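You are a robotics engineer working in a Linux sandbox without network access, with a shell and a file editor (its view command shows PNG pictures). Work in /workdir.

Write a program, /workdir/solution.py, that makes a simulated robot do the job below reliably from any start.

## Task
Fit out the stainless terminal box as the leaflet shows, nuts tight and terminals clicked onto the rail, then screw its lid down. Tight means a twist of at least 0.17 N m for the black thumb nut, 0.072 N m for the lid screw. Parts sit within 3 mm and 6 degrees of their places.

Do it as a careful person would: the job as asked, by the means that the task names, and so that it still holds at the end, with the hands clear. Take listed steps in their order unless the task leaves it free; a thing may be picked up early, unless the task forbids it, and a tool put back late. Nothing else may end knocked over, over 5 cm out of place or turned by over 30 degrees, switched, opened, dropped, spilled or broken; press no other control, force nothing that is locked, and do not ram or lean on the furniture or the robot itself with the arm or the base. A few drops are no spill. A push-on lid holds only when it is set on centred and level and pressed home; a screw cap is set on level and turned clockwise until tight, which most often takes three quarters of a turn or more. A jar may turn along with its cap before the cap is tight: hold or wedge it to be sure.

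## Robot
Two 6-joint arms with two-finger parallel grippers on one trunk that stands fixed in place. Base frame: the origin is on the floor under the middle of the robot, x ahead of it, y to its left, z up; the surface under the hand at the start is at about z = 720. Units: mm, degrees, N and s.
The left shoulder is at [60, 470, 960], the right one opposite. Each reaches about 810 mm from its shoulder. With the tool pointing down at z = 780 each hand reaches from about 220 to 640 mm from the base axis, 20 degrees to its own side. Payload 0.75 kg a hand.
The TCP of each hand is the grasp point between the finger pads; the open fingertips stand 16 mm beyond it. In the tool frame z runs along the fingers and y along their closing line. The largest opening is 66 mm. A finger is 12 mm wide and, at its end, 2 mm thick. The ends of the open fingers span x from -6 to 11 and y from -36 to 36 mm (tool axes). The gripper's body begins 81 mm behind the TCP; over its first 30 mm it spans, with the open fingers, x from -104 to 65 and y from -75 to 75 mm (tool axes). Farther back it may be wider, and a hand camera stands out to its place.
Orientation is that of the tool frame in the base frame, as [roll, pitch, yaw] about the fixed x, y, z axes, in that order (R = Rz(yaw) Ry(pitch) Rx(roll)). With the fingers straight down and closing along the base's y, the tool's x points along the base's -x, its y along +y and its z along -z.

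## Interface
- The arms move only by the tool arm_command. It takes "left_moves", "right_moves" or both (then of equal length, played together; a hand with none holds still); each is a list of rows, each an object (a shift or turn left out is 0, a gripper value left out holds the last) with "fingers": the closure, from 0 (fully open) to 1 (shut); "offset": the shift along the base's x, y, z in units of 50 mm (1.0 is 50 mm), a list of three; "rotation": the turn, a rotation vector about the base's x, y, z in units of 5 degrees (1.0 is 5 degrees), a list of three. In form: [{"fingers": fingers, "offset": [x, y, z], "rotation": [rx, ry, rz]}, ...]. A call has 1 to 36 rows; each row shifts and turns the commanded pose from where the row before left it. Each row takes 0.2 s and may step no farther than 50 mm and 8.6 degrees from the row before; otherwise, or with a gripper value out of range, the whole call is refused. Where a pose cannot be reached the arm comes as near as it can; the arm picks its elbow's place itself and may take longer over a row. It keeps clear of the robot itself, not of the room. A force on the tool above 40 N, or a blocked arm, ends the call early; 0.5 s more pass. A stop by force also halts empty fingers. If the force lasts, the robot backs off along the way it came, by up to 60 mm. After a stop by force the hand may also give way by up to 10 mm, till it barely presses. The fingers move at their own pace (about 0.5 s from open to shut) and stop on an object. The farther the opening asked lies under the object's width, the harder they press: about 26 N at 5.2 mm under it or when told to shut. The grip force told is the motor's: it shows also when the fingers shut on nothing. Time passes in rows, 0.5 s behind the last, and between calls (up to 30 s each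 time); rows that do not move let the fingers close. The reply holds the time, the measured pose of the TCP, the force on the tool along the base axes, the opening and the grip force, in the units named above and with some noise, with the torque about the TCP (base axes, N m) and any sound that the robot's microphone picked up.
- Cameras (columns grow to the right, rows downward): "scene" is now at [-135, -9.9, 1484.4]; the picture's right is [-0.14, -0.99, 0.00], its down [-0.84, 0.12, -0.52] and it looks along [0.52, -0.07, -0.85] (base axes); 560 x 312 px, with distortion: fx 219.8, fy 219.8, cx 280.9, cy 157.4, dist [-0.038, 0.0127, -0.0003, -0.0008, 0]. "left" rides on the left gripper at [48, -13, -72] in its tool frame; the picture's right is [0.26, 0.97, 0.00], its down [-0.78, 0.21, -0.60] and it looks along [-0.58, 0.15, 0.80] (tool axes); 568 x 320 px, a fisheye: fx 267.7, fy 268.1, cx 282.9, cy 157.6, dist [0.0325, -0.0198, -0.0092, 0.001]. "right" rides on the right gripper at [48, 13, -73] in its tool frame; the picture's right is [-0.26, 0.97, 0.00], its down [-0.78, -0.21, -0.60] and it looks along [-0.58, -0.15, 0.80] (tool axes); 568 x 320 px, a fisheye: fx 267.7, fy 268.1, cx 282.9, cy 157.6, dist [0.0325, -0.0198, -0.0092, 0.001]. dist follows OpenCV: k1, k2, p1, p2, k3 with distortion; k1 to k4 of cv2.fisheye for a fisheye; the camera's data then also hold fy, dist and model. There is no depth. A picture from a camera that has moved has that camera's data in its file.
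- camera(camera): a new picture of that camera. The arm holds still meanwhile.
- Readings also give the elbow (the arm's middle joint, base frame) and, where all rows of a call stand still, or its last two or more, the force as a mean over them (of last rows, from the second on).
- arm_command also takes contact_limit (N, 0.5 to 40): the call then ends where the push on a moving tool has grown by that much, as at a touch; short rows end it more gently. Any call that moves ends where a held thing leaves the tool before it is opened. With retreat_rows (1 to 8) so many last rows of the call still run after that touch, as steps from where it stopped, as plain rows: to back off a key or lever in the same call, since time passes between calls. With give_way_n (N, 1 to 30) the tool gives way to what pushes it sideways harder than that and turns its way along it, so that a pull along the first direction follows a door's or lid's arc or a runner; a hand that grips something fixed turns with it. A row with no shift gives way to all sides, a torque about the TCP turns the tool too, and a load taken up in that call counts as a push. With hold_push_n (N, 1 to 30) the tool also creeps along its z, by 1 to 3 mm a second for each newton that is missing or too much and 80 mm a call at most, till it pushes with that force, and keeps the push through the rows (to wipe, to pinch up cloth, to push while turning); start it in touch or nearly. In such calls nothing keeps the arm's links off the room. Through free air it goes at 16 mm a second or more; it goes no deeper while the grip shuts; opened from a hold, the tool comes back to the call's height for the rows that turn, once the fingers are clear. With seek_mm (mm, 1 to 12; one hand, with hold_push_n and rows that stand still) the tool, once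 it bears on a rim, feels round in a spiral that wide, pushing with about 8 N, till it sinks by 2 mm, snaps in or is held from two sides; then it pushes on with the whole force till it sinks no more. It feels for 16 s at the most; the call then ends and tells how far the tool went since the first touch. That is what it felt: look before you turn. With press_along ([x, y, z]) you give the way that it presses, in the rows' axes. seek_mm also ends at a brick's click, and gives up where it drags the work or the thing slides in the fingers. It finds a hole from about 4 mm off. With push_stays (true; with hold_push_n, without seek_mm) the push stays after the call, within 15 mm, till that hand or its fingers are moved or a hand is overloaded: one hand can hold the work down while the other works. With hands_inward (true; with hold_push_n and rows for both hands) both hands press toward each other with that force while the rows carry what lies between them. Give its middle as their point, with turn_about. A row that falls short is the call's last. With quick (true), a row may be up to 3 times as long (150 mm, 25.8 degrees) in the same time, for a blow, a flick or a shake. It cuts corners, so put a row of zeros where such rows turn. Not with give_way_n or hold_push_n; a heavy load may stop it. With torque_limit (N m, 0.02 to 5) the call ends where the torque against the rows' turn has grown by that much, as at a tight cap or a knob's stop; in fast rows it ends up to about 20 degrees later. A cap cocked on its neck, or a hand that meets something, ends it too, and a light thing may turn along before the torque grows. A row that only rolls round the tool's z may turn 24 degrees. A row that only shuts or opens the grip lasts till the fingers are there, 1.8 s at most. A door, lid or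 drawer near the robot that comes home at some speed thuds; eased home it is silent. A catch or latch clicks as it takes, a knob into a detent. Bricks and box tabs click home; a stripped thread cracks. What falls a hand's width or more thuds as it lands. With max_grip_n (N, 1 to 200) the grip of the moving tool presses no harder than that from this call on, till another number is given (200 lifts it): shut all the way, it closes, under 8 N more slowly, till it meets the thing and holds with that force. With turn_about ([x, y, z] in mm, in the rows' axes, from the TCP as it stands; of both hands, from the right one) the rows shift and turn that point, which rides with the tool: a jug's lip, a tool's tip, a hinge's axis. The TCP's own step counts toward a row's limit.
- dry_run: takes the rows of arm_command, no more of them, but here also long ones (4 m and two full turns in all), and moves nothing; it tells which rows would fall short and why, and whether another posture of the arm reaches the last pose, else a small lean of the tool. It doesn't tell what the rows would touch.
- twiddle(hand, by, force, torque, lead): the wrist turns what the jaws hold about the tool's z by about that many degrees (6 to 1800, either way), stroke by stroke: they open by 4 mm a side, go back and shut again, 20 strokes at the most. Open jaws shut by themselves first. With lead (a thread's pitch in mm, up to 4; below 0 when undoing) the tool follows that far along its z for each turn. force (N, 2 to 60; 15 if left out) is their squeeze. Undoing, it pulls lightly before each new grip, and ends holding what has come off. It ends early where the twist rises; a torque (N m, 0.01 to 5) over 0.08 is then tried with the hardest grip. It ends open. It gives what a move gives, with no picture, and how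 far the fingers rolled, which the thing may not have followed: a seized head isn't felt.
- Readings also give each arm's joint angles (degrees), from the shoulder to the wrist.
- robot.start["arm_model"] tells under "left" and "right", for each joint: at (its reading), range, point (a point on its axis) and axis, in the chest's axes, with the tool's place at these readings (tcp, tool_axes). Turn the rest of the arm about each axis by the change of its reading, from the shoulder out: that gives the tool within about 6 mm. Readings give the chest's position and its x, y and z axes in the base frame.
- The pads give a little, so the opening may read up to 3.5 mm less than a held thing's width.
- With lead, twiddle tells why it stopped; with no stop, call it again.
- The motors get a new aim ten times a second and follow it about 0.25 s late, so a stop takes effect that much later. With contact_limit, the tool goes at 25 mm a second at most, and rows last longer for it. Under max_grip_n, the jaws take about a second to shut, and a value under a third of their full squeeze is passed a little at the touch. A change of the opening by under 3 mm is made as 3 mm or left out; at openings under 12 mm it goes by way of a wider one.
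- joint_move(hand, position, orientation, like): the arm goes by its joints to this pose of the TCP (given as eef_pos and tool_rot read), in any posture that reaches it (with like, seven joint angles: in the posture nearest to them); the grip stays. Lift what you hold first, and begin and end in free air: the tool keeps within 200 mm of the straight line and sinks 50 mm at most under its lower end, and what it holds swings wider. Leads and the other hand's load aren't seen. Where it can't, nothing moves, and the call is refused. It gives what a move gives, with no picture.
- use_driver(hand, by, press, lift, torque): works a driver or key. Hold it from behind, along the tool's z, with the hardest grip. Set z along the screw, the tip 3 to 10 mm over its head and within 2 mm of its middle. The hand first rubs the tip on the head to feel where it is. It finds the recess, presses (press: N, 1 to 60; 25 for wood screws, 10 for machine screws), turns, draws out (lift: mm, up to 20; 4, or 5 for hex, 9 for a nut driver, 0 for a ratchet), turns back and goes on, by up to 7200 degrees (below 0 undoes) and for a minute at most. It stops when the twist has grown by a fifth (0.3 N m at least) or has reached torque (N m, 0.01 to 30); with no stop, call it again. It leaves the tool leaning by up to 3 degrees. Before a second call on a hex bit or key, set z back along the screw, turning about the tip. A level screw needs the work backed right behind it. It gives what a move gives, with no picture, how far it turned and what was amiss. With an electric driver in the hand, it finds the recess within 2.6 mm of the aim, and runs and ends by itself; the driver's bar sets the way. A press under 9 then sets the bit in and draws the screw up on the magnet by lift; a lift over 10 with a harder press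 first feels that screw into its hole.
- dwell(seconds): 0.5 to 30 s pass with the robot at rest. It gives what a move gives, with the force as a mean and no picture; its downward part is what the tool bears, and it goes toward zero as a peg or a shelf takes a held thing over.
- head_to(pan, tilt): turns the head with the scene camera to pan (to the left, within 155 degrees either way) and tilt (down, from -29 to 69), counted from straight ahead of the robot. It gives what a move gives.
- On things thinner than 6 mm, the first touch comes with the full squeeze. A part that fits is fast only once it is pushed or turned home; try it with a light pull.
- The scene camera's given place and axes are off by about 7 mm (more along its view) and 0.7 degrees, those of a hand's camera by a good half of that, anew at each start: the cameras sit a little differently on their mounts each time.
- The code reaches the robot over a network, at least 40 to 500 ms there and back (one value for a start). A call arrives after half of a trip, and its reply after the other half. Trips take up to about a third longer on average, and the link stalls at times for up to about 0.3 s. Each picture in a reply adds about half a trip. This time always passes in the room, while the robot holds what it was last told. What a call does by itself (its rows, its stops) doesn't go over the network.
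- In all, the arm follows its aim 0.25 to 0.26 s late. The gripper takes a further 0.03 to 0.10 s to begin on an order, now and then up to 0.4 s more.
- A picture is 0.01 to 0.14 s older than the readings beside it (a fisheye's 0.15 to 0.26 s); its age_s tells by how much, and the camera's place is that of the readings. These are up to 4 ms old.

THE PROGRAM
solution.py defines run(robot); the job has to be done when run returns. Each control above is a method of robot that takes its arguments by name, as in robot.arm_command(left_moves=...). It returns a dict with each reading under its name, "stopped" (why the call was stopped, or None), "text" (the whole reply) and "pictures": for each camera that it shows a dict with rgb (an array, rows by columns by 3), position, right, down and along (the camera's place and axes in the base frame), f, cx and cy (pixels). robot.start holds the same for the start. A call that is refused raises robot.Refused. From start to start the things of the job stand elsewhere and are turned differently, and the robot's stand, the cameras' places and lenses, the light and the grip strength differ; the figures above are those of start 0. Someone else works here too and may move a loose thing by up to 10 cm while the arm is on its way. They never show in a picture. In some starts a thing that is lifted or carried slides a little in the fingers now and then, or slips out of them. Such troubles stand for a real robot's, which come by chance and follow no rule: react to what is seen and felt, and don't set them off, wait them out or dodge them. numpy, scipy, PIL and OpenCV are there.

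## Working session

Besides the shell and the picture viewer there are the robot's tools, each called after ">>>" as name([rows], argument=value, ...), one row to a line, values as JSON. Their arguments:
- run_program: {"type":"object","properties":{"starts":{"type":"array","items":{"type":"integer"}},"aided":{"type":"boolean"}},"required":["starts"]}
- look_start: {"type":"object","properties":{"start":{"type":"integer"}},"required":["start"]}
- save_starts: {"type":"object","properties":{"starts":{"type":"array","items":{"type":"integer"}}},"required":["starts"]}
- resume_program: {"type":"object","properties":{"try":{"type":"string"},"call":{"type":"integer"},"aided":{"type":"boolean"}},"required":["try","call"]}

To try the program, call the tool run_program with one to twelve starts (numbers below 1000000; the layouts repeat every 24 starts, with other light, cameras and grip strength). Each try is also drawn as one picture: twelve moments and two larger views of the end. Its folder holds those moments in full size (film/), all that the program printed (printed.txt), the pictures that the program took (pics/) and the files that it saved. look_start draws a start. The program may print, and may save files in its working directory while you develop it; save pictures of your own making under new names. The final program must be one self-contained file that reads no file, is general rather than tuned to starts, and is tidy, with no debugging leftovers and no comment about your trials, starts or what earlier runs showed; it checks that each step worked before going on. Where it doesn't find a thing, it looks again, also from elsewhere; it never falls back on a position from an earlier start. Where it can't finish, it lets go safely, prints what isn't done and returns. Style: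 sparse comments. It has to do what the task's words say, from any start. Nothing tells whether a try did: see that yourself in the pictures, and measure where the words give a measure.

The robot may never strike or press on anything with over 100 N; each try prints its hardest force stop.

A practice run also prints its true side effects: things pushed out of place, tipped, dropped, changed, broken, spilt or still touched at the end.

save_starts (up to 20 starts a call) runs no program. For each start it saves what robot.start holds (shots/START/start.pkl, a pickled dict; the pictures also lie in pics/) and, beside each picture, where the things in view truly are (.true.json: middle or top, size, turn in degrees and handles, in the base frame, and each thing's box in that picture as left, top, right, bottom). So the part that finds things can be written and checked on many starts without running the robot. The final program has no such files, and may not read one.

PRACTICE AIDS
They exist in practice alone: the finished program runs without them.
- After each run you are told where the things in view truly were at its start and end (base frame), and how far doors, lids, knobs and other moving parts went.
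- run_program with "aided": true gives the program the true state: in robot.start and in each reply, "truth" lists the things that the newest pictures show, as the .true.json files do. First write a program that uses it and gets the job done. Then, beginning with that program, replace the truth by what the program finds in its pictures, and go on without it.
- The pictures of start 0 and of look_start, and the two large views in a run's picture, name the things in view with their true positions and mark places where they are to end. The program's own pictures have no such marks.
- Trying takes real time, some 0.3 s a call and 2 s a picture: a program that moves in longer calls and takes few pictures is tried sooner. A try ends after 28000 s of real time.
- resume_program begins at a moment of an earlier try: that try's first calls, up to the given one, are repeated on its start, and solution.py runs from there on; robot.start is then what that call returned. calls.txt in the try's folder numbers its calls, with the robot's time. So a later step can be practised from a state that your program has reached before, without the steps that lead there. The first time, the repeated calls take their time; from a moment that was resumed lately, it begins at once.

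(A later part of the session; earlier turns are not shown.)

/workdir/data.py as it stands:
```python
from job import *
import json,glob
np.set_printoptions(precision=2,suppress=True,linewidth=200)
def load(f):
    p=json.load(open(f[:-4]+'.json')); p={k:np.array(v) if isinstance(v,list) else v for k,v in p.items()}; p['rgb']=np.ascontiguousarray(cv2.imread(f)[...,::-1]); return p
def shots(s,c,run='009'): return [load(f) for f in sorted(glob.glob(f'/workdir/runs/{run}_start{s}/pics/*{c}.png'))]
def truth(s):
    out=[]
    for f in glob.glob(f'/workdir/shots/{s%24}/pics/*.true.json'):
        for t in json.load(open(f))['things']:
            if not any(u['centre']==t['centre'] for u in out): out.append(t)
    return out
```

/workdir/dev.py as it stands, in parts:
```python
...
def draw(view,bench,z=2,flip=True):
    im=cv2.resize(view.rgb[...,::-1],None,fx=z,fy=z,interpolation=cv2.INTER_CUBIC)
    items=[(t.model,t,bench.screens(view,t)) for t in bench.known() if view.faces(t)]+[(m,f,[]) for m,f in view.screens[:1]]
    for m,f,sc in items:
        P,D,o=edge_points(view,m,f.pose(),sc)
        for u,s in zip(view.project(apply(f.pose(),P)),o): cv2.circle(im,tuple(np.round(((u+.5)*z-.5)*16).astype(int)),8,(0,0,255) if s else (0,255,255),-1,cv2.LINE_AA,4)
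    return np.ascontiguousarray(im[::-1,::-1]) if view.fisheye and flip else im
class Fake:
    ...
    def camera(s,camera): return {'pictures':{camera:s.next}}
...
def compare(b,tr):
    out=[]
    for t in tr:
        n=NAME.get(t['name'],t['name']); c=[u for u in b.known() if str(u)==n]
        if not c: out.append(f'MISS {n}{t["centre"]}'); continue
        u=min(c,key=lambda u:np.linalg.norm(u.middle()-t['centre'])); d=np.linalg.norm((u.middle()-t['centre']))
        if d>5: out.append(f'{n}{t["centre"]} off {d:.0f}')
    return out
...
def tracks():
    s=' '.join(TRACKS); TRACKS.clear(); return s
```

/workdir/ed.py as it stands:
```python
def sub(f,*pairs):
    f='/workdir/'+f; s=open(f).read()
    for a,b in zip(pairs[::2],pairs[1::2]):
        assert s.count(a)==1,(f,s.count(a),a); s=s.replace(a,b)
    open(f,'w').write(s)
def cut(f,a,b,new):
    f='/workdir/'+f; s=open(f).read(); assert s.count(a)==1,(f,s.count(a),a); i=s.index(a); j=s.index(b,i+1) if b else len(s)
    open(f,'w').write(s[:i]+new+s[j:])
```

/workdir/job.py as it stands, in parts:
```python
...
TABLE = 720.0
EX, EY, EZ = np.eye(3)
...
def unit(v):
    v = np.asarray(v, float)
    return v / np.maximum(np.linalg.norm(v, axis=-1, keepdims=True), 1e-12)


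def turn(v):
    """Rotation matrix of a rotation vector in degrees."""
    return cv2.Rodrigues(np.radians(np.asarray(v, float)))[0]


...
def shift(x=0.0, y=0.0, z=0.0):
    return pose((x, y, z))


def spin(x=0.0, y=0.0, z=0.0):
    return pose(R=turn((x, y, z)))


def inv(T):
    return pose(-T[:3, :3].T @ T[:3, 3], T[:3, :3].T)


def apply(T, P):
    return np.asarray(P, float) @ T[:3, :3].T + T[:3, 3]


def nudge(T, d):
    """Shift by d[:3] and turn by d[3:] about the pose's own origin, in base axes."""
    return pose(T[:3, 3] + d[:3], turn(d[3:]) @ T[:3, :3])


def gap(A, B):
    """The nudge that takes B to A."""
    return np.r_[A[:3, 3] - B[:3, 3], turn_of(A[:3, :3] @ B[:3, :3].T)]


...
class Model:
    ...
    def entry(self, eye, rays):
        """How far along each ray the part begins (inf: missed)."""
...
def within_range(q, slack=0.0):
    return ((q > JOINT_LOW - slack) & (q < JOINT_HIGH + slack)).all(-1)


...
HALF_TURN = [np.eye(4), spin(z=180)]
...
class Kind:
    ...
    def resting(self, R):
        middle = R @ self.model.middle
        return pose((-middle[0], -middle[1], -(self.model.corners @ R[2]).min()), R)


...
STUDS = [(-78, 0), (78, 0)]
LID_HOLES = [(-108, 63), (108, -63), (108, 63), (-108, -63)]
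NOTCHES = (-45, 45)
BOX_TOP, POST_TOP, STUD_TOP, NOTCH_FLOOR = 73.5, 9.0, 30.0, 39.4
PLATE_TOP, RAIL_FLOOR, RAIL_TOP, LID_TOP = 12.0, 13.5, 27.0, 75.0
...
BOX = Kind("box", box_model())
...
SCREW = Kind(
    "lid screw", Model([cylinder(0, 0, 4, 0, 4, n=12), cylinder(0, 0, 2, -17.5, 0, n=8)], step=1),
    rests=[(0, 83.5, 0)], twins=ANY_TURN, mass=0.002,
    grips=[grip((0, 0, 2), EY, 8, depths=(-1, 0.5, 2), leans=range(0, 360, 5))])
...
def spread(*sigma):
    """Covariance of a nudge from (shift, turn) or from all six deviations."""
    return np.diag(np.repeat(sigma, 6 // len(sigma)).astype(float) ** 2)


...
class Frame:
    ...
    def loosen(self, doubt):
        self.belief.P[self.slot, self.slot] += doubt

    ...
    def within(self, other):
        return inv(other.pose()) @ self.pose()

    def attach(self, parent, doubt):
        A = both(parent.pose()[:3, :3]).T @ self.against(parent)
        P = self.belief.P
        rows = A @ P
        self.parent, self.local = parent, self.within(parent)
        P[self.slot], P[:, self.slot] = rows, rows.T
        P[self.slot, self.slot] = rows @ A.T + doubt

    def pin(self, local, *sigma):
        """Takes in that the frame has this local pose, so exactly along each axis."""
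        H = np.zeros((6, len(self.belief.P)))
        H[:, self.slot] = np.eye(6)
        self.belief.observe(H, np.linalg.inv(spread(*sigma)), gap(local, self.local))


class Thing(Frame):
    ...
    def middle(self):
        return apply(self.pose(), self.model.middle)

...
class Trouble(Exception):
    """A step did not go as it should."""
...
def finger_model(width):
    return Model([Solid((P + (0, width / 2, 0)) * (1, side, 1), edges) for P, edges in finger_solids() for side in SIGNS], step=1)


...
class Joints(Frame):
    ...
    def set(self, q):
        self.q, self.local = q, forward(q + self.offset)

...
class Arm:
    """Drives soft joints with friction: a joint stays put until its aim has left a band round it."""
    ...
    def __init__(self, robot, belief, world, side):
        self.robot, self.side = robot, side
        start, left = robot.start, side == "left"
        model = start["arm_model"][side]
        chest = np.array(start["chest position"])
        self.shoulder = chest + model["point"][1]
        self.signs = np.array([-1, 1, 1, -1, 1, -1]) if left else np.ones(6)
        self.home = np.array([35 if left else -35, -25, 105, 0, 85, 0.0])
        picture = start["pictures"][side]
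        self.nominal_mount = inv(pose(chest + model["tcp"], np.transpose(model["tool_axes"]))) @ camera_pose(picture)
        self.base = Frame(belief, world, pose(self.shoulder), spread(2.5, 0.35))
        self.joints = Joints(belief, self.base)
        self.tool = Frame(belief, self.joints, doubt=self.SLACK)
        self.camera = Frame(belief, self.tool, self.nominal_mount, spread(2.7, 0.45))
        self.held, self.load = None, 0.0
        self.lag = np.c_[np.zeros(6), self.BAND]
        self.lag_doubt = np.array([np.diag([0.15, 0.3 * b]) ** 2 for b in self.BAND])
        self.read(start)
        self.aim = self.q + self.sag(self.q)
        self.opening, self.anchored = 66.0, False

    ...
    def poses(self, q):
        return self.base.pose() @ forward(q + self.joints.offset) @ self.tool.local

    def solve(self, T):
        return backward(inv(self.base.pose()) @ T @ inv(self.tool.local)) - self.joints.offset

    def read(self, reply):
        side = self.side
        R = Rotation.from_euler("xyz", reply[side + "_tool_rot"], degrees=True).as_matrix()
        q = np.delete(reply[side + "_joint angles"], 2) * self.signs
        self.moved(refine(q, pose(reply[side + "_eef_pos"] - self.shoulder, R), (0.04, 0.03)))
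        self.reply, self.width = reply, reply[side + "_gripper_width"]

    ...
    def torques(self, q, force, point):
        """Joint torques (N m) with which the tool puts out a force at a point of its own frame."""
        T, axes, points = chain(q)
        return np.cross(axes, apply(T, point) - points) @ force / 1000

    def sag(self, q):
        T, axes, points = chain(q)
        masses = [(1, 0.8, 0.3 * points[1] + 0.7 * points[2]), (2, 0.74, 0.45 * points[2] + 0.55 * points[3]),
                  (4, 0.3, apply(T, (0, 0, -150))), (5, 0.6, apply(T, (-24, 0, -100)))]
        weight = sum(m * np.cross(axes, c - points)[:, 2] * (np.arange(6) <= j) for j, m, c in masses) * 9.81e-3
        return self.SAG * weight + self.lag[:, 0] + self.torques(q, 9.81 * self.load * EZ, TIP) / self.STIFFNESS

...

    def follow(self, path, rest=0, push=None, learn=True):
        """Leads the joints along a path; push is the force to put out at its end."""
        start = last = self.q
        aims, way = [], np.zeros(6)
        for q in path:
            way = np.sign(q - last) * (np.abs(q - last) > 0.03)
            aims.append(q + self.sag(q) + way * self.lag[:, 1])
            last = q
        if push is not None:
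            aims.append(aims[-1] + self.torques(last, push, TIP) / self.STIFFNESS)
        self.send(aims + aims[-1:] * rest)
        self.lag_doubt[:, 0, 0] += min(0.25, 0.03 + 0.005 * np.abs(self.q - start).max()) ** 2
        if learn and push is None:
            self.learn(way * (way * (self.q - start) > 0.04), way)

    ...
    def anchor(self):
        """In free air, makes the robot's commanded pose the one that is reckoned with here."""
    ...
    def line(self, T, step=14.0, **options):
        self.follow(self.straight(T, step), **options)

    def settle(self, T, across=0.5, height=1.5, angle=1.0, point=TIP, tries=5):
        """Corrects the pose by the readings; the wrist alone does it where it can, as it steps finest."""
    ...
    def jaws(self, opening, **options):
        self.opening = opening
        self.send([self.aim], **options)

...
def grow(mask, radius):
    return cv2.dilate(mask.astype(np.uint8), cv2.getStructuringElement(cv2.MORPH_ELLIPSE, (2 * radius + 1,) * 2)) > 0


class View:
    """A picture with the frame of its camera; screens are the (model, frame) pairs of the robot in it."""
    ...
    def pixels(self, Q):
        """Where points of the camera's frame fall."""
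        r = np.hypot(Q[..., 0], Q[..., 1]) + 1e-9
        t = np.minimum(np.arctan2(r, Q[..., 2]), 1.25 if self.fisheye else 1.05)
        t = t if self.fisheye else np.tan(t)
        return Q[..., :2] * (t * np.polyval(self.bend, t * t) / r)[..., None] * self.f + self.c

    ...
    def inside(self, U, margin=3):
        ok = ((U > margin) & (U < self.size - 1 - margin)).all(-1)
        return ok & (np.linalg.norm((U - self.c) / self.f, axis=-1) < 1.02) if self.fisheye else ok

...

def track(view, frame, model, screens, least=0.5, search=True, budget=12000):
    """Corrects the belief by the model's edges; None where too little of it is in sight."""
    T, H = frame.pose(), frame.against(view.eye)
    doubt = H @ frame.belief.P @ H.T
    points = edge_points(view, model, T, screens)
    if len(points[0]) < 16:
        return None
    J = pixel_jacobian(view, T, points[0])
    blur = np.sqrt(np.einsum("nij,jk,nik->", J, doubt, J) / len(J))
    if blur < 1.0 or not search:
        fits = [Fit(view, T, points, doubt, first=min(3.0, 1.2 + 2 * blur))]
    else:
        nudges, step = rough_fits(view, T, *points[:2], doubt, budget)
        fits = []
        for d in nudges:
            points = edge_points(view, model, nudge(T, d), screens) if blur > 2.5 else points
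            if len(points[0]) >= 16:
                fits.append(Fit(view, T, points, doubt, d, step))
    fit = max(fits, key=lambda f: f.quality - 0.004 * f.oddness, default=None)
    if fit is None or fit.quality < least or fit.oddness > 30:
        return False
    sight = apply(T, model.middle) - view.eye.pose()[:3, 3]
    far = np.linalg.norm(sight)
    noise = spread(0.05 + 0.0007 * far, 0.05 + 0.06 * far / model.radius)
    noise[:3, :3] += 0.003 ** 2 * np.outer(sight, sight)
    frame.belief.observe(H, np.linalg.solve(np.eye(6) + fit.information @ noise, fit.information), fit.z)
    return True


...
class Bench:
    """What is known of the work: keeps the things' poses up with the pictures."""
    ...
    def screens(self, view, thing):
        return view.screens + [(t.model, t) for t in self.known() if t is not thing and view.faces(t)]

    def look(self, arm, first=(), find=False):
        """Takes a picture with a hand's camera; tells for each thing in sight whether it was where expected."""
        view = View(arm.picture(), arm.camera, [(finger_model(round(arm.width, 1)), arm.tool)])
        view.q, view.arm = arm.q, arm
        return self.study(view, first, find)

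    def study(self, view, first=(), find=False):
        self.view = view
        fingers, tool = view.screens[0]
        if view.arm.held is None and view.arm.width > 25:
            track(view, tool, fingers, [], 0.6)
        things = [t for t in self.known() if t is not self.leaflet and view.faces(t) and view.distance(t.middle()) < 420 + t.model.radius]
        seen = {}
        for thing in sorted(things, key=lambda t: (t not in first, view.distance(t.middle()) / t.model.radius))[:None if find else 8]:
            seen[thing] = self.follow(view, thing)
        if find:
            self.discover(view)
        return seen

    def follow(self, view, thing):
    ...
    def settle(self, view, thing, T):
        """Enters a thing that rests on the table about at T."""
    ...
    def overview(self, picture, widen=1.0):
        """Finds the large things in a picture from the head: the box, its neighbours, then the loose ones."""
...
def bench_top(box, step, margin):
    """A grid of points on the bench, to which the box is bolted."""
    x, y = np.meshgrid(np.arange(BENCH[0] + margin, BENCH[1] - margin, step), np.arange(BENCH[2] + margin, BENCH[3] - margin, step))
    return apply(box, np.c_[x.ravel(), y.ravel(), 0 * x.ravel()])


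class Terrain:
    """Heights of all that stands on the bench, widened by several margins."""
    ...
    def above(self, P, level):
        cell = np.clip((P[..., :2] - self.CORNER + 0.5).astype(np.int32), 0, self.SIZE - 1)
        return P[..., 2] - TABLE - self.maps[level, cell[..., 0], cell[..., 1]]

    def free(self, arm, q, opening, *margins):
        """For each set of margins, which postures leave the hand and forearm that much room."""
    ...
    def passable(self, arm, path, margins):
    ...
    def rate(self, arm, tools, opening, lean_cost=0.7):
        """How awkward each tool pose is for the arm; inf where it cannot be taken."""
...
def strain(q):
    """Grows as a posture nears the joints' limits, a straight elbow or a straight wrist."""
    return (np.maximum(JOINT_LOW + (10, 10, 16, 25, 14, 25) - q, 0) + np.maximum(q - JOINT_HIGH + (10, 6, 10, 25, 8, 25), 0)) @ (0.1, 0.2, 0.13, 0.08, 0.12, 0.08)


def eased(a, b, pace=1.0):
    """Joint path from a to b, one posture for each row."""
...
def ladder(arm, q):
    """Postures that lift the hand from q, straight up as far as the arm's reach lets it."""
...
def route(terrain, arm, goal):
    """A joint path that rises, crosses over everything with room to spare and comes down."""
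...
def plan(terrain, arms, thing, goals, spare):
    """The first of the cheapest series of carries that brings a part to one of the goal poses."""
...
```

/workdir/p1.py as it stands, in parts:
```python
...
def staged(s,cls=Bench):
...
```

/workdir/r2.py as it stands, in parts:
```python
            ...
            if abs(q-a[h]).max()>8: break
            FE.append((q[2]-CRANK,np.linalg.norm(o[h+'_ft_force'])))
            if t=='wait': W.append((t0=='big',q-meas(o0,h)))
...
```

```bash
cd /workdir && df -h . | tail -1 && cat > src/i_hand.py <<'EOF'


# ---------------------------------------------------------------- looking round, taking and setting down

class Handler(Bench):
    """Moves the hands over the bench."""

    def __init__(self, robot):
        super().__init__(robot)
        self.random = np.random.default_rng(0)
        self.lenses = {a: View(robot.start["pictures"][a.side], a.camera, [(finger_model(66.0), a.tool)]) for a in self.arms}
        self.open_area = {a: ~grow(view.blind, 9) & view.inside(view.grid, 16) for a, view in self.lenses.items()}

    def terrain(self, but=None):
        return Terrain([t for t in self.known() if t is not but and all(t is not a.held for a in self.arms)], self.box)

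    def go(self, arm, q, rest=2):
        """Takes an arm to a posture in free air, with the other one parked."""
        terrain = self.terrain()
        for other in self.arms:
            if other is not arm and np.abs(other.q - other.home).max() > 8:
                other.follow(route(terrain, other, other.home))
        arm.follow(route(terrain, arm, q), rest)
        if not arm.anchored:
            arm.anchor()

    def begin(self):
        """Parks the arms and finds the box, first with the head, then with each hand."""
        for arm in self.arms:
            arm.follow(list(eased(arm.q, arm.q - (0, 9, 0, 0, 0, 0))) + list(eased(arm.q - (0, 9, 0, 0, 0, 0), arm.home)), 1, learn=False)
            arm.anchor()
        for pan, tilt, widen in ((0, 52, 1), (-10, 58, 1.3), (10, 46, 1.6), (0, 60, 2)):
            self.robot.head_to(pan=pan, tilt=tilt)
            self.overview(self.robot.camera(camera="scene")["pictures"]["scene"], widen)
            if all(t.parent for t in self.fixtures):
                break
        else:
            raise Trouble("the box and its neighbours are not to be seen")
        for arm in self.arms[::-1]:
            self.calibrate(arm)

    def calibrate(self, arm):
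        """Views the box from several sides, which tells how the arm's readings are off."""
        points, taken = apply(self.box.pose(), BOX.model.corners[:48:2]), []
        for _ in range(7):
            _, q, _ = self.vantage([arm], points, 430 if not taken else 380, taken, height=275 if not taken else 0, occlusion=False)
            self.go(arm, q)
            taken.append(q)
            if self.look(arm, [self.box], strict=True).get(self.box):
                arm.sightings += 1
            if arm.sightings == 3:
                return
        raise Trouble(f"the {arm.side} camera does not make out the box")

    def vantage(self, arms, points, reach, taken=(), height=0, occlusion=True):
        """An arm and posture from which the camera sees many of the points, and which ones."""
        terrain, n, options = self.terrain(), 2500, []
        for arm in arms:
            angles = self.random.uniform((-180, -30, -14), (180, 50, 14), (n, 3))
            R = Rotation.from_euler("ZYX", angles, degrees=True).as_matrix() @ turn((0, 180, 0))
            mark = arm.camera.local[:3, 3] + np.outer(self.random.uniform(0.6, 0.9, n) * reach, (-0.33, 0, 0.94))
            T = np.tile(np.eye(4), (n, 1, 1))
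            T[:, :3, :3], T[:, :3, 3] = R, points[self.random.integers(len(points), size=n)] - np.einsum("nij,nj->ni", R, mark)
            q = arm.solve(T)
            q = q[within_range(q) & (T[:, 2, 3] > TABLE + height)]
            q = q[strain(q) < 1.5]
            q = q[terrain.free(arm, q, 66, Terrain.WIDE)[0]][:400]
            eyes, lens = arm.poses(q) @ arm.camera.local, self.lenses[arm]
            Q = (points - eyes[:, None, :3, 3]) @ eyes[:, :3, :3]
            U = np.clip(lens.pixels(Q), 0, lens.size - 1).astype(int)
            far = np.linalg.norm(Q, axis=2)
            seen = self.open_area[arm][U[..., 1], U[..., 0]] & (far < reach) & (eyes[:, None, 2, 3] - points[:, 2] > 0.55 * far)
            worth = 1 / (1 + (np.abs(q - arm.q) * (2, 2, 2, 1, 1, 1)).max(1, initial=0) / 300)
            for old in taken:
                worth *= np.minimum(0.2 + np.abs(q - old).max(1, initial=0) / 70, 1)
            for i in np.argsort(-worth * seen.sum(1))[:10]:
                for t in (self.box, self.leaflet, self.stand) if occlusion else ():
                    I = inv(t.pose())
                    seen[i] &= t.model.entry(apply(I, eyes[i, :3, 3]), (points - eyes[i, :3, 3]) @ I[:3, :3].T) > 0.99
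                options.append((worth[i] * seen[i].sum(), arm, q[i], seen[i]))
        if not options:
            raise Trouble("no place to look from")
        return max(options, key=lambda o: o[0])[1:]

    def search(self, done, reach, near=None):
        """Looks over the bench, or round a place on it, until done() holds."""
        points = bench_top(self.box.pose(), 24, 8)
        points = points[(points[:, 0] > 180) & (self.terrain().above(points, 0) > -2)] + (0, 0, 3)
        weight = apply(inv(self.box.pose()), points)[:, 0] > -290
        points = points[weight if near is None else np.linalg.norm(points[:, :2] - near[:2], axis=1) < 140]
        for _ in range(30):
            if done() or len(points) < 3:
                break
            arm, q, seen = self.vantage(self.arms, points, reach)
            if seen.sum() < 3:
                break
            arm.opening = 66
            self.go(arm, q)
            self.look(arm, find=True)
            points = points[~seen]
        return done()

    def hover(self, terrain, arm, T, distance):
        """A posture short of a tool pose from which the way to it is straight and free."""
        for slant in (1, 0.5, 0):
            away = unit(EZ * (1 - slant) - slant * T[:3, 2])
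            path = arm.solve(np.array([pose(away * d) @ T for d in np.linspace(8, distance, 6)]))
            if within_range(path, 4).all() and terrain.passable(arm, path, Terrain.TIGHT):
                return path[-1]
        return ladder(arm, arm.solve(T))[2]

    def pick(self, thing, move):
        arm, grasp, terrain = move.arm, move.grasp, self.terrain(thing)
        thing.local = thing.local @ move.twin
        planned = thing.pose() @ grasp.tool
        arm.opening = grasp.opening
        q = self.hover(terrain, arm, planned, 50)
        arm.opening = 66 if terrain.free(arm, q[None], 66, Terrain.ROOMY)[0][0] else grasp.opening
        self.go(arm, q)
        if not self.look(arm, [thing], find=True).get(thing):
            raise Trouble(f"the {thing} is not where it was")
        T = thing.pose() @ grasp.tool
        if np.abs(gap(T, planned)).max() > 3 and not np.isfinite(self.terrain(thing).rate(arm, T, grasp.opening)):
            raise Trouble(f"the {thing} needs another grasp")
        arm.jaws(grasp.opening)
        way = arm.pose()[:3, 3] - T[:3, 3]
        arm.line(pose(way * 0.35) @ T)
        arm.settle(pose(way * 0.35) @ T, 1.2, 2, 1.5)
        arm.line(T, 8)
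        arm.settle(T, *((0.7, 0.6) if thing.kind is SCREW else (1.2, 1.2)), 1.5, tries=3)
        before = thing.within(arm.tool)
        arm.jaws(0)
        if not grasp.width - (5 if grasp.square else 25) < arm.width < grasp.width + 3 or arm.width < 1:
            arm.jaws(min(66, grasp.opening + 4))
            arm.line(pose(way) @ T, learn=False)
            thing.loosen(spread(4, 4, 0, 0, 0, 10))
            raise Trouble(f"the fingers missed the {thing}")
        self.take(arm, thing, grasp, before)
        arm.line(shift(z=12) @ arm.pose(), learn=False)

    def take(self, arm, thing, grasp, before):
        """The fingers have centred and squared the part along their closing line."""
        thing.attach(arm.tool, spread(0.5, 10, 0.5, 10, 1.5, 10))
        thing.local = before
        if grasp.square:
            thing.pin(inv(grasp.tool), 1e3, 0.4, 1e3, 1.5, 1e3, 1.0)
        arm.held, arm.grasp, arm.load, arm.holding_width = thing, grasp, thing.kind.mass, arm.width

    def recheck(self, arm, *others):
        """Finds how the held part lies in the fingers now, since it may have slid."""
        thing = arm.held
        if arm.width < arm.holding_width - 3 and arm.width < 0.5 * arm.grasp.width:
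            raise Trouble(f"the {thing} has left the fingers")
        for slide, twist in ((1.0, 2.5), (4, 10)):
            thing.loosen(spread(slide, 0.1, slide, twist / 3, twist, twist / 6))
            if self.look(arm, [*others, thing]).get(thing):
                return True
        return False

    def let_go(self, arm, parent, opening):
        thing = arm.held
        thing.attach(parent, spread(0, 0))
        arm.held, arm.load = None, 0.0
        arm.aim = arm.aim if thing.kind.mass < 0.05 else arm.aim
        arm.jaws(opening)

    def back_off(self, arm, thing, distance=50):
        arm.line(arm.poses(self.hover(self.terrain(thing), arm, arm.pose(), distance)), learn=False, rest=1)

    def set_down(self, arm, place):
        """Leaves the held part on the table."""
        thing, terrain = arm.held, self.terrain()

        def tool():
            for local in (thing.local, inv(arm.grasp.tool)):
                T = place @ inv(local)
                T[2, 3] += TABLE - apply(T @ thing.local, thing.model.corners)[:, 2].min()
                if np.isfinite(terrain.rate(arm, shift(z=1) @ T, arm.grasp.opening)):
                    break
            return T

        self.go(arm, arm.solve(shift(z=30) @ tool()))
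        self.recheck(arm)
        T = tool()
        arm.line(shift(z=5) @ T)
        arm.settle(shift(z=5) @ T, 2.5, 2, 1.5)
        for _ in range(3):
            arm.line(shift(z=-2) @ T, learn=False)
            if arm.pose()[2, 3] < T[2, 3] + 1:
                break
        self.let_go(arm, self.world, arm.grasp.opening)
        thing.loosen(spread(2, 2, 20, 30, 30, 4 if arm.grasp.square else 15))
        thing.pin(thing.kind.nearest_rest(thing.local), 1e3, 1e3, 0.15, 0.2, 0.2, 1e3)
        self.back_off(arm, thing)

    def fetch(self, choices, goals, spare=11):
        """Gets one of some like parts into a hand that can bring it to a goal pose."""
        for _ in range(6):
            known = [t for t in choices if t.parent is self.world]
            moves = [(plan(self.terrain(t), self.arms, t, goals(), spare), t) for t in known]
            move, thing = min(moves, key=lambda m: m[0].cost, default=(None, choices[0]))
            if move is None or not np.isfinite(move.cost):
                raise Trouble(f"no {thing} within reach")
            self.pick(thing, move)
            if move.final:
                return move
            self.set_down(move.arm, move.place)
            choices = [thing]
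        raise Trouble(f"no good grasp on the {thing}")
EOF
python - <<'EOF'
from ed import *
sub('src/i_hand.py','        arm.aim = arm.aim if thing.kind.mass < 0.05 else arm.aim\n','')
sub('src/c_parts.py','''

TIP = ''','''
    def nearest_rest(self, T):
        """The pose into which the part settles on the table from about T."""
        up = max(((rest @ twin)[2, :3] for rest in self.rests for twin in self.twins), key=lambda u: u @ T[2, :3])
        tilt = np.cross(T[:3, :3] @ up, EZ)
        R = turn(unit(tilt) * np.degrees(np.arccos(min(1, up @ T[2, :3])))) @ T[:3, :3]
        return shift(*apply(T, self.model.middle)[:2], TABLE) @ self.resting(R)


TIP = ''')
sub('src/e_arm.py','self.held, self.load = None, 0.0','self.held, self.grasp, self.load, self.holding_width, self.sightings = None, None, 0.0, 0.0, 0',
'''push is the force to put out at its end."""''','''push is a force to put out all the way."""''',
'''            aims.append(q + self.sag(q) + way * self.lag[:, 1])
            last = q
        if push is not None:
            aims.append(aims[-1] + self.torques(last, push, TIP) / self.STIFFNESS)
        self.send(aims + aims[-1:] * rest)''','''            extra = np.zeros(6) if push is None else self.torques(q, push, TIP) / self.STIFFNESS
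            aims.append(q + self.sag(q) + extra + np.where(way, way, np.clip(extra / self.BAND, -1, 1)) * self.lag[:, 1])
            last = q
        self.send(aims + aims[-1:] * rest, **options)''','def follow(self, path, rest=0, push=None, learn=True):','def follow(self, path, rest=0, push=None, learn=True, **options):')
sub('src/g_scene.py','def look(self, arm, first=(), find=False):','def look(self, arm, first=(), find=False, strict=False):',
'''        return self.study(view, first, find)

    def study(self, view, first=(), find=False):
        self.view = view
''','''        return self.study(view, first, find, strict)

    def study(self, view, first=(), find=False, strict=False):
        self.view = view
''','''        things = [t for t in self.known() if t is not self.leaflet''','''        if strict:
            return {t: track(view, t, t.model, self.screens(view, t), 0.6, budget=60000, keep=8) for t in first}
        things = [t for t in self.known() if t is not self.leaflet''',
'key=lambda t: (t not in first, view','key=lambda t: (first.index(t) if t in first else len(first), view',
'> 0.36','> 0.5')
sub('src/f_see.py','least=0.5, search=True, budget=12000):','least=0.5, search=True, budget=12000, keep=3):','*points[:2], doubt, budget)','*points[:2], doubt, budget, keep)')
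EOF
cat > src/j_job.py <<'EOF'


# ---------------------------------------------------------------- fitting the parts

class Seat:
    """Where a part belongs in a frame; it is let go at `release` and first meets its mate `entry` above that."""

    def __init__(self, frame, local, entry, clear, release=np.eye(4)):
        self.frame, self.local, self.entry, self.clear, self.release = frame, local, entry, clear, release

    def pose(self):
        return self.frame.pose() @ self.local @ self.release


class Job(Handler):
    def aim(self, arm, seat, height=0.0, aside=np.zeros(6)):
        return nudge(shift(z=height) @ seat.pose() @ arm.twin, aside) @ inv(arm.held.local)

    def height(self, thing, seat):
        return thing.pose()[2, 3] - seat.pose()[2, 3]

    def offer(self, choices, seat, spare=11):
        """Brings a part to just above where it meets its mate."""
        twins = choices[0].kind.twins
        move = self.fetch(choices, lambda: [seat.pose() @ twin for twin in twins], spare)
        arm = move.arm
        arm.twin = twins[move.place]
        self.go(arm, arm.solve(self.aim(arm, seat, seat.clear)))
        self.recheck(arm, self.box)
        return arm

    def line_up(self, arm, seat, tolerance=0.3):
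        thing = arm.held
        angle = np.clip(20 / thing.model.radius, 0.15, 1.0)
        for margin in (5, 3):
            arm.line(self.aim(arm, seat, seat.entry + margin), 10)
            arm.settle(self.aim(arm, seat, seat.entry + margin), tolerance, 1.5, (3 * angle, 3 * angle, angle), thing.local[:3, 3])
            if margin == 5:
                self.recheck(arm, self.box)

    def wiggle(self, arm, seat, radius, press, turns=3):
        """Presses lightly and circles, so that a part on the rim of its hole drops in."""
        thing = arm.held
        height, f = self.height(thing, seat), np.linspace(0, 1, 8 * turns + 1)[1:]
        r, a = radius * np.minimum(1.2 * f, 9 - 9 * f), 2 * np.pi * turns * f
        yaw = np.degrees(r / thing.model.radius) * np.sin(1.6 * a) * (thing.model.radius > 40)
        path = [self.aim(arm, seat, height, d) for d in np.c_[r * np.cos(a), r * np.sin(a), np.zeros((len(f), 3)), yaw]]
        arm.follow(arm.solve(np.array(path)), push=-press * EZ)

    def lower(self, arm, seat, to, step=5):
        """Goes down by steps, and tells whether the part got so far."""
        thing = arm.held
        for _ in range(20):
            before = self.height(thing, seat)
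            if before < to + 0.7:
                return True
            goal = max(to - 1.5, before - step)
            arm.line(self.aim(arm, seat, goal), learn=False)
            if before - self.height(thing, seat) < 0.25 * (before - goal):
                break
        return self.height(thing, seat) < to + 0.7

    def insert(self, arm, seat, depth=3.0):
        """Gets the held part past the rim of its mate."""
        for _ in range(3):
            self.line_up(arm, seat)
            for radius in (2.5, 4.5, None):
                if self.lower(arm, seat, seat.entry - depth):
                    return
                if radius:
                    self.wiggle(arm, seat, radius, 2.0)
        raise Trouble(f"the {arm.held} does not go in")

    def leave(self, arm, seat, opening):
        thing = arm.held
        self.let_go(arm, seat.frame, opening)
        thing.loosen(spread(1, 1, 20, 10, 10, 2))
        thing.pin(seat.local @ arm.twin, 0.7, 0.7, 1.5, 1, 1, 0.7)
        thing.fitted = True
        self.back_off(arm, thing)
        return thing
EOF
cat > harness.py <<'EOF'
"""Development only: logging, overlays, saved states, watchdog."""
import os,sys,time,threading,pickle,io,traceback
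import numpy as np, cv2
import job, dev
from job import *
T0=time.time(); LOG=None; R=None
def say(*a):
    LOG.write(f"{R.n:4d} {R.t:6.0f} "+' '.join(str(x) for x in a)+'\n'); LOG.flush()
def f1(v,n=1): return '['+' '.join(f'{x:.{n}f}' for x in np.ravel(v))+']'
class Spy:
    def __init__(s,robot,n=0): s.r=robot; s.start=robot.start; s.Refused=robot.Refused; s.n=n; s.t=0; s.rec=[]; s.pics=0; s.side=None
    def __getattr__(s,name):
        fn=getattr(s.r,name)
        def call(**k):
            if time.time()-T0>s.limit: raise SystemExit('time limit')
            s.n+=1
            try: o=fn(**k)
            except s.Refused as e: say('REFUSED',name,str(e)[:200]); raise
            s.t=o.get('time',s.t); s.pics+=name=='camera'
            if name!='camera':
                t=o.get('text','')
                extra=[l for l in t.split('\n') if l and not any(l.startswith(p) for p in ('time','left_','right_','chest','head'))]
                if extra or o.get('stopped'): say('  TEXT',name,o.get('stopped'),' / '.join(extra)[:400])
            return o
        return call
SHARED={id(v):k for k,v in vars(job).items() if isinstance(v,Kind)}
SHARED.update({id(v.model):k+'.model' for k,v in vars(job).items() if isinstance(v,Kind)})
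def dumps(b):
    f=io.BytesIO(); p=pickle.Pickler(f); p.persistent_id=lambda o:'robot' if o is b.robot else 'none' if o is getattr(b,'view',0) else SHARED.get(id(o)); 
    for v in b.lenses.values():
        for k in ('grid','blind'): v.__dict__.pop(k,None)
        v.image=v.rgb=None
    p.dump(b); return f.getvalue()
def loads(data,robot):
    u=pickle.Unpickler(io.BytesIO(data)); u.persistent_load=lambda k:robot if k=='robot' else None if k=='none' else eval(k,vars(job)); return u.load()
def save(b,tag=''):
    open(f'state_{R.n}.pkl','wb').write(dumps(b)); say('STATE',R.n,tag)
def wrap_method(cls,name,after=None,before=None):
    fn=getattr(cls,name)
    def w(self,*a,**k):
        if before: before(self,*a,**k)
        try: r=fn(self,*a,**k)
        except Trouble as e:
            if not getattr(e,'told',0): say('TROUBLE in',name,':',e); e.told=1
            raise
        if after: after(r,self,*a,**k)
        return r
    setattr(cls,name,w)
def lean(T): return f'{np.degrees(np.arcsin(T[2,0])):.0f}'
DUMPS=[0]
def install():
    study=Bench.study
    def st(b,view,first=(),find=False,strict=False):
        t=time.process_time(); data=dumps(b); was={id(u) for u in b.known()}; dev.tracks()
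        r=study(b,view,first,find,strict)
        new=[f'+{u}{f1(u.middle(),0)}' for u in b.known() if id(u) not in was]+[f'-{u}' for u in b.things if id(u) in was and u.parent is None]
        h=view.arm.held
        say(f'  look {view.arm.side[0]} {time.process_time()-t:.1f}s',dev.tracks()[:200],*new,('inhand '+f1(gap(h.local,inv(view.arm.grasp.tool)))) if h else '')
        cv2.imwrite(f'ov/{R.n:04d}.jpg',dev.draw(view,b),[cv2.IMWRITE_JPEG_QUALITY,80])
        if (ALL or not all(r.get(u) for u in first) or any(x[0]=='-' for x in new)) and DUMPS[0]<(400 if ALL else 40):
            DUMPS[0]+=1; pickle.dump((data,view.arm.side,view.source,[b.things.index(u) for u in first],find,strict),open(f'ov/{R.n:04d}.pkl','wb'))
        return r
    Bench.study=st
    init=View.__init__
    def vi(s,picture,*a,**k): init(s,picture,*a,**k); s.source=picture if s.rgb is not None and not isinstance(s,dict) else None
    View.__init__=vi
    send=Arm.send
    def sd(a,aims,**k):
        q0=a.q
        try: send(a,aims,**k)
        finally: R.rec.append((R.n,a.side,q0,np.array(aims[-1]),a.q,a.sag(a.q),a.lag.copy(),a.reply[a.side+'_ft_force'],a.reply[a.side+'_torque'],a.width,a.opening,a.load,len(aims)))
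    Arm.send=sd
    wrap_method(Arm,'line',lambda r,a,T,*x,**k:say('   line',f1(gap(a.pose(),T))))
    wrap_method(Arm,'settle',lambda r,a,T,*x,**k:say('   settle',r,f1(gap(a.pose(),T))))
    wrap_method(Arm,'jaws',lambda r,a,o,**k:say(f'   jaws {o:.1f} -> {a.width} {a.reply[a.side+"_grip_force"]}N'))
    wrap_method(Handler,'go',lambda r,b,a,q,*x,**k:say('  go',a.side[0],f1(q,0),f1(gap(a.pose(),a.poses(q)))))
    wrap_method(Handler,'pick',before=lambda b,t,m:say(f' PICK {t} {f1(t.middle(),0)} {m.arm.side} cost {m.cost:.1f} lean {lean(t.pose()@m.twin@m.grasp.tool)} w {m.grasp.width:.0f} final {m.final} square {m.grasp.square}'))
    wrap_method(Handler,'set_down',before=lambda b,a,p:say(f' SET {f1(p[:3,3],0)} lean {lean(p@a.grasp.tool)}'))
    wrap_method(Job,'lower',lambda r,b,a,s,to,*x,**k:say(f'  lower to {to:.1f}: {r} h {b.height(a.held,s):.1f}',f1(gap(a.held.pose(),s.pose()@a.twin))))
    wrap_method(Job,'wiggle',lambda r,b,a,s,*x,**k:say(f'  wiggle {x}: h {b.height(a.held,s):.1f}',f1(gap(a.held.pose(),s.pose()@a.twin))))
    for n in ('fetch','insert','search','calibrate'): wrap_method(Job if n=='insert' else Handler,n)
ALL=False
def main(robot,task,limit=1500,state=None,all_looks=False):
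    global LOG,R,ALL
    ALL=all_looks
    t=threading.Timer(limit+200,lambda:os._exit(3)); t.daemon=True; t.start()
    os.makedirs('ov',exist_ok=True); LOG=open('log.txt','w'); R=Spy(robot,int(state.split('_')[-1][:-4]) if state else 0); R.limit=limit
    install(); n=int(os.getcwd().split('start')[-1].split('_')[0]); b=None
    try:
        b=loads(open('/workdir/runs/'+state,'rb').read(),R) if state else Job(R)
        task(b,n)
    except BaseException as e:
        say(traceback.format_exc()[-1500:]); print('ENDED:',repr(e)[:200])
        if b: save(b,'at the end')
    finally:
        t.cancel(); pickle.dump(R.rec,open('rec.pkl','wb')); print(f'calls {R.n} pics {R.pics} robot {R.t:.0f}s real {time.time()-T0:.0f}s cpu {time.process_time():.0f}s')
EOF
sh build.sh; python -c "import harness"; head -20 runs/009_start0/calls.txt
```

```text
/dev/vda        252G  1.8G   80G   3% /
1 1.0 s joint_move
2 1.9 s joint_move
3 6.1 s arm_command
4 7.2 s head_to
5 7.3 s camera
6 11.1 s arm_command
7 11.2 s camera
8 13.8 s arm_command
9 13.9 s camera
10 16.5 s arm_command
11 16.5 s camera
12 18.6 s arm_command
13 18.6 s camera
14 20.8 s arm_command
15 20.9 s camera
16 22.7 s arm_command
17 22.7 s camera
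18 25.5 s arm_command
19 25.6 s camera
20 27.8 s arm_command
```

```bash
cd /workdir && python - <<'EOF'
from ed import *
sub('harness.py','v.image=v.rgb=None','v.image=v.rgb=v.source=None')
EOF
cat > exp.py <<'EOF'
from harness import *
import harness
from dev import compare,truth
def opening(b,n,need):
    b.begin(); say('begun',[f1(a.joints.offset) for a in b.arms])
    b.search(lambda:all(t.parent for t in need(b)),380)
    say('missing',[str(u) for u in b.things if u.parent is None],compare(b,truth(n))); save(b,'surveyed')
def plate(b):
    s=Seat(b.box,shift(z=POST_TOP),9,60,shift(z=13)@spin(x=5))
    arm=b.offer([b.plate],s,5); save(b,'plate offered'); b.insert(arm,s); b.lower(arm,s,-4); b.leave(arm,s,17); b.look(arm,[b.box,b.plate]); save(b,'plate in')
def rail(b):
    s=Seat(b.box,shift(z=PLATE_TOP),18,45)
    arm=b.offer([b.rail],s); save(b,'rail offered'); b.insert(arm,s); b.lower(arm,s,0); b.leave(arm,s,43); b.look(arm,[b.box,b.rail]); save(b,'rail in')
def nut(b,i):
    s=Seat(b.box,shift(*STUDS[i],RAIL_FLOOR),16.5,40)
    arm=b.offer([t for t in b.nuts if not t.fitted],s,7); save(b,'nut offered'); b.line_up(arm,s); b.lower(arm,s,0,3); b.look(arm,[b.box]); save(b,'nut on'); return arm,s
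def lid(b):
    s=Seat(b.box,shift(z=64.5),9,30)
    arm=b.offer([b.lid],s); save(b,'lid offered'); b.insert(arm,s); b.lower(arm,s,0); b.leave(arm,s,30); b.look(arm,[b.box,b.lid]); save(b,'lid on')
def screw(b,i):
    s=Seat(b.box,shift(*LID_HOLES[i],LID_TOP),17.5,35)
    arm=b.offer([t for t in b.screws if not t.fitted],s); save(b,'screw offered'); b.insert(arm,s); b.lower(arm,s,0,3); b.look(arm,[b.box]); save(b,'screw in'); return arm,s
def entry(b,i):
    s=Seat(b.box,shift(NOTCHES[i],-76.25,39.5),34,50)
    arm=b.offer([t for t in b.entries if not t.fitted],s); save(b,'entry offered'); b.insert(arm,s); b.lower(arm,s,0,4); b.look(arm,[b.box]); save(b,'entry in'); return arm,s
def first(b,n):
    if n==7: opening(b,n,lambda b:b.parts[:-2]); plate(b); rail(b); nut(b,1)
    if n==4: opening(b,n,lambda b:b.parts[:-2]); lid(b); screw(b,1)
    if n==11: opening(b,n,lambda b:b.parts[:-2]); entry(b,1)
    if n==0:
        opening(b,n,lambda b:b.parts[:-2])
        b.fetch(b.terminals[4:6],lambda:[b.box.pose()@shift(0,0,22)@w for w in HALF_TURN])
EOF
cat > solution.py <<'EOF'
import sys; sys.path.insert(0,'/workdir')
import harness, exp
def run(robot):
    harness.main(robot,exp.first,limit=1000)
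EOF
python - <<'EOF'
# offline smoke test of vantage/route
from p1 import *
b=staged(0,Job)
for a in b.arms: a.joints.set(a.home)
t=time.time(); a=b.arms[0]
pts=apply(b.box.pose(), BOX.model.corners[:48:2]); _,q,seen=b.vantage([a],pts,430,[],275,False); print(q,seen.mean(),a.poses(q)[:3,3],time.time()-t)
print(len(route(b.terrain(),a,q)),time.time()-t)
def go(arm,q,rest=2): print(arm.side,q.round(),arm.poses(q)[:3,3].round(),len(route(b.terrain(),arm,q))); arm.joints.set(q)
b.go=go; b.look=lambda *a,**k:None
b.search(lambda:False,380); print(time.time()-t)
EOF
```

```text
[ 35.29  46.88  31.03  36.04 101.68 101.91] 0.9166666666666666 [ 439.64  -60.23 1021.37] 0.06539463996887207
19 0.14015841484069824
right [  6.  -2. 131. -10.  69. -63.] [ 283. -479.  883.] 18
right [ 23.  36.  66. -35.  88. -81.] [ 553. -382.  941.] 21
right [  70.   24.   94.  -32.   42. -139.] [304.  -3. 900.] 19
left [-40.  44.  65.  25.  45. 144.] [579. 115. 866.] 34
right [ -6.  22.  91.  -6.  80. -85.] [ 451. -529.  904.] 35
left [-52.  27.  86.  18.  72. 119.] [382. 147. 894.] 7
left [-33.  36.  70.  23.  39. 130.] [617. 169. 929.] 8
right [ 12.  13.  99.  19.  59. -81.] [ 476. -323.  938.] 19
right [ 29.  -9. 132. -33.  81. -60.] [ 287. -465.  946.] 10
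right [-13.  22.  90.   7.  43. -32.] [ 580. -572.  920.] 28
left [-61.  31.  84.  50.  37.  94.] [430.   2. 918.] 8
3.721670389175415
```

>>> run_program(starts=[7,4,11,0])

```text
start 7: the program ran to its end; ended at 177 s after 62 calls; force stops 0; side effects: none; picture: runs/011_start7/film.png
truly, at the start (base frame, mm): mounting plate middle [305.0, 346.0, 730.0], turned -85.0 degrees; terminal rail middle [292.0, 102.0, 737.0], turned -86.0 degrees; cable entry middle [392.0, -132.0, 737.0], turned 109.0 degrees; cable entry middle [321.0, -187.0, 737.0], turned -94.0 degrees; stainless lid middle [496.0, 368.0, 738.0], turned -72.0 degrees; black thumb nut middle [332.0, -115.0, 734.0], turned 53.0 degrees; black thumb nut middle [355.0, 160.0, 734.0], turned 146.0 degrees; green terminal middle [709.0, -310.0, 726.0], turned 172.0 degrees; grey terminal middle [353.0, -249.0, 726.0], turned -88.0 degrees; grey terminal middle [253.0, -55.0, 726.0], turned -36.0 degrees; grey terminal middle [426.0, -439.0, 726.0], turned 75.0 degrees; blue terminal middle [595.0, -35.0, 726.0], turned -133.0 degrees; blue terminal middle [291.0, -355.0, 726.0], turned 30.0 degrees; fuse terminal middle [223.0, -141.0, 726.0], turned 10.0 degrees; green terminal middle [368.0, -326.0, 726.0], turned 120.0 degrees; end stop middle [601.0, 99.0, 726.0], turned 24.0 degrees
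truly, at the end (base frame, mm): mounting plate middle [307.0, 345.0, 730.0], turned -85.0 degrees; terminal rail middle [292.0, 102.0, 737.0], turned -86.0 degrees; cable entry middle [392.0, -132.0, 737.0], turned 109.0 degrees; cable entry middle [321.0, -187.0, 737.0], turned -94.0 degrees; stainless lid middle [496.0, 368.0, 738.0], turned -72.0 degrees; black thumb nut middle [332.0, -115.0, 734.0], turned 53.0 degrees; black thumb nut middle [355.0, 160.0, 734.0], turned 146.0 degrees; green terminal middle [709.0, -310.0, 726.0], turned 172.0 degrees; grey terminal middle [353.0, -249.0, 726.0], turned -88.0 degrees; grey terminal middle [253.0, -55.0, 726.0], turned -36.0 degrees; grey terminal middle [426.0, -439.0, 726.0], turned 75.0 degrees; blue terminal middle [291.0, -355.0, 726.0], turned 30.0 degrees; fuse terminal middle [223.0, -141.0, 726.0], turned 10.0 degrees; green terminal middle [368.0, -326.0, 726.0], turned 120.0 degrees; end stop middle [601.0, 99.0, 726.0], turned 24.0 degrees; lid screw middle [456.0, -255.0, 723.0], turned -13.0 degrees
ENDED: Trouble('stopped in row 1 (left hand): the held thing left the tool; the commanded pose is now the measured one')
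calls 62 pics 21 robot 177s real 275s cpu 41s

start 4: the program ran to its end; ended at 383 s after 166 calls; force stops 0; side effects: none; picture: runs/011_start4/film.png
truly, at the start (base frame, mm): mounting plate middle [286.0, 254.0, 730.0], turned -101.0 degrees; terminal rail middle [284.0, 43.0, 737.0], turned 116.0 degrees; cable entry middle [395.0, -266.0, 737.0], turned -155.0 degrees; cable entry middle [503.0, -260.0, 737.0], turned 33.0 degrees; stainless lid middle [552.0, 427.0, 738.0], turned 168.0 degrees; black thumb nut middle [241.0, -102.0, 734.0], turned 12.0 degrees; black thumb nut middle [412.0, 232.0, 734.0], turned 113.0 degrees; green terminal middle [504.0, -435.0, 726.0], turned 141.0 degrees; grey terminal middle [254.0, -351.0, 726.0], turned 22.0 degrees; grey terminal middle [242.0, -192.0, 726.0], turned 146.0 degrees; grey terminal middle [630.0, -246.0, 726.0], turned 39.0 degrees; blue terminal middle [414.0, -183.0, 726.0], turned 47.0 degrees; blue terminal middle [691.0, -348.0, 726.0], turned -98.0 degrees; fuse terminal middle [319.0, -157.0, 726.0], turned 74.0 degrees; green terminal middle [411.0, -469.0, 726.0], turned -11.0 degrees; end stop middle [311.0, -95.0, 726.0], turned -114.0 degrees
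truly, at the end (base frame, mm): mounting plate middle [286.0, 254.0, 730.0], turned -101.0 degrees; terminal rail middle [284.0, 43.0, 737.0], turned 116.0 degrees; cable entry middle [395.0, -266.0, 737.0], turned -155.0 degrees; cable entry middle [503.0, -260.0, 737.0], turned 33.0 degrees; stainless lid middle [465.0, 50.0, 804.0], turned -90.0 degrees; black thumb nut middle [241.0, -102.0, 734.0], turned 12.0 degrees; black thumb nut middle [412.0, 232.0, 734.0], turned 113.0 degrees; green terminal middle [504.0, -435.0, 726.0], turned 141.0 degrees; grey terminal middle [254.0, -351.0, 726.0], turned 22.0 degrees; grey terminal middle [242.0, -192.0, 726.0], turned 146.0 degrees; grey terminal middle [630.0, -246.0, 726.0], turned 39.0 degrees; blue terminal middle [414.0, -183.0, 726.0], turned 47.0 degrees; blue terminal middle [691.0, -348.0, 726.0], turned -98.0 degrees; fuse terminal middle [319.0, -157.0, 726.0], turned 74.0 degrees; green terminal middle [411.0, -469.0, 726.0], turned -11.0 degrees; end stop middle [311.0, -95.0, 726.0], turned -114.0 degrees
ENDED: Trouble('no good grasp on the lid screw')
calls 166 pics 34 robot 383s real 548s cpu 78s

start 11: the program ran to its end; ended at 181 s after 70 calls; force stops 0; side effects: cable entry is still touched; picture: runs/011_start11/film.png
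truly, at the start (base frame, mm): mounting plate middle [307.0, 349.0, 730.0], turned -107.0 degrees; terminal rail middle [276.0, 124.0, 737.0], turned -77.0 degrees; cable entry middle [480.0, -324.0, 737.0], turned -92.0 degrees; cable entry middle [334.0, -154.0, 737.0], turned -112.0 degrees; stainless lid middle [582.0, 413.0, 738.0], turned 80.0 degrees; black thumb nut middle [345.0, -431.0, 734.0], turned -57.0 degrees; black thumb nut middle [411.0, 154.0, 734.0], turned -80.0 degrees; green terminal middle [661.0, -269.0, 726.0], turned -19.0 degrees; grey terminal middle [265.0, -38.0, 726.0], turned 124.0 degrees; grey terminal middle [392.0, -167.0, 726.0], turned 44.0 degrees; grey terminal middle [293.0, -265.0, 726.0], turned -143.0 degrees; blue terminal middle [339.0, -41.0, 726.0], turned -172.0 degrees; blue terminal middle [513.0, -167.0, 726.0], turned 152.0 degrees; fuse terminal middle [261.0, -153.0, 726.0], turned -67.0 degrees; green terminal middle [310.0, -366.0, 726.0], turned -21.0 degrees; end stop middle [384.0, -246.0, 726.0], turned 82.0 degrees
truly, at the end (base frame, mm): mounting plate middle [307.0, 349.0, 730.0], turned -107.0 degrees; terminal rail middle [276.0, 124.0, 737.0], turned -77.0 degrees; cable entry middle [480.0, -324.0, 737.0], turned -92.0 degrees; cable entry middle [389.0, -45.0, 777.0], turned -90.0 degrees; stainless lid middle [582.0, 413.0, 738.0], turned 80.0 degrees; black thumb nut middle [345.0, -431.0, 734.0], turned -57.0 degrees; black thumb nut middle [411.0, 154.0, 734.0], turned -80.0 degrees; green terminal middle [661.0, -269.0, 726.0], turned -19.0 degrees; grey terminal middle [265.0, -38.0, 726.0], turned 124.0 degrees; grey terminal middle [392.0, -167.0, 726.0], turned 44.0 degrees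; grey terminal middle [293.0, -265.0, 726.0], turned -143.0 degrees; blue terminal middle [339.0, -41.0, 726.0], turned -172.0 degrees; blue terminal middle [513.0, -167.0, 726.0], turned 152.0 degrees; fuse terminal middle [261.0, -153.0, 726.0], turned -67.0 degrees; green terminal middle [310.0, -366.0, 726.0], turned -21.0 degrees; end stop middle [384.0, -246.0, 726.0], turned 82.0 degrees
calls 70 pics 19 robot 181s real 279s cpu 37s

start 0: the program ran to its end; ended at 160 s after 56 calls; force stops 0; side effects: term blue is still touched; picture: runs/011_start0/film.png
truly, at the start (base frame, mm): mounting plate middle [332.0, 290.0, 730.0], turned -96.0 degrees; terminal rail middle [292.0, -21.0, 737.0], turned -120.0 degrees; cable entry middle [613.0, 12.0, 737.0], turned 84.0 degrees; cable entry middle [597.0, -160.0, 737.0], turned -101.0 degrees; stainless lid middle [546.0, 254.0, 738.0], turned -92.0 degrees; black thumb nut middle [231.0, -281.0, 734.0], turned 161.0 degrees; black thumb nut middle [469.0, -269.0, 734.0], turned -42.0 degrees; green terminal middle [439.0, -349.0, 726.0], turned 27.0 degrees; grey terminal middle [281.0, -165.0, 726.0], turned 86.0 degrees; grey terminal middle [299.0, -256.0, 726.0], turned -145.0 degrees; grey terminal middle [212.0, -548.0, 726.0], turned -169.0 degrees; blue terminal middle [380.0, -258.0, 726.0], turned 166.0 degrees; blue terminal middle [325.0, -349.0, 726.0], turned -151.0 degrees; fuse terminal middle [488.0, -517.0, 726.0], turned -72.0 degrees; green terminal middle [343.0, -435.0, 726.0], turned 135.0 degrees; end stop middle [283.0, -523.0, 726.0], turned 142.0 degrees
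truly, at the end (base frame, mm): mounting plate middle [332.0, 290.0, 730.0], turned -96.0 degrees; terminal rail middle [292.0, -21.0, 737.0], turned -120.0 degrees; cable entry middle [613.0, 12.0, 737.0], turned 84.0 degrees; cable entry middle [597.0, -160.0, 737.0], turned -101.0 degrees; stainless lid middle [546.0, 254.0, 738.0], turned -92.0 degrees; black thumb nut middle [231.0, -281.0, 734.0], turned 161.0 degrees; black thumb nut middle [469.0, -269.0, 734.0], turned -42.0 degrees; green terminal middle [439.0, -349.0, 726.0], turned 27.0 degrees; grey terminal middle [281.0, -165.0, 726.0], turned 86.0 degrees; grey terminal middle [299.0, -252.0, 726.0], turned -146.0 degrees; blue terminal middle [277.0, -226.0, 749.0], turned -30.0 degrees; blue terminal middle [325.0, -349.0, 726.0], turned -151.0 degrees; fuse terminal middle [488.0, -517.0, 726.0], turned -72.0 degrees; green terminal middle [343.0, -435.0, 726.0], turned 135.0 degrees; end stop middle [283.0, -523.0, 726.0], turned 142.0 degrees; lid screw middle [598.0, -368.0, 723.0], turned -20.0 degrees
calls 56 pics 17 robot 160s real 256s cpu 40s
```

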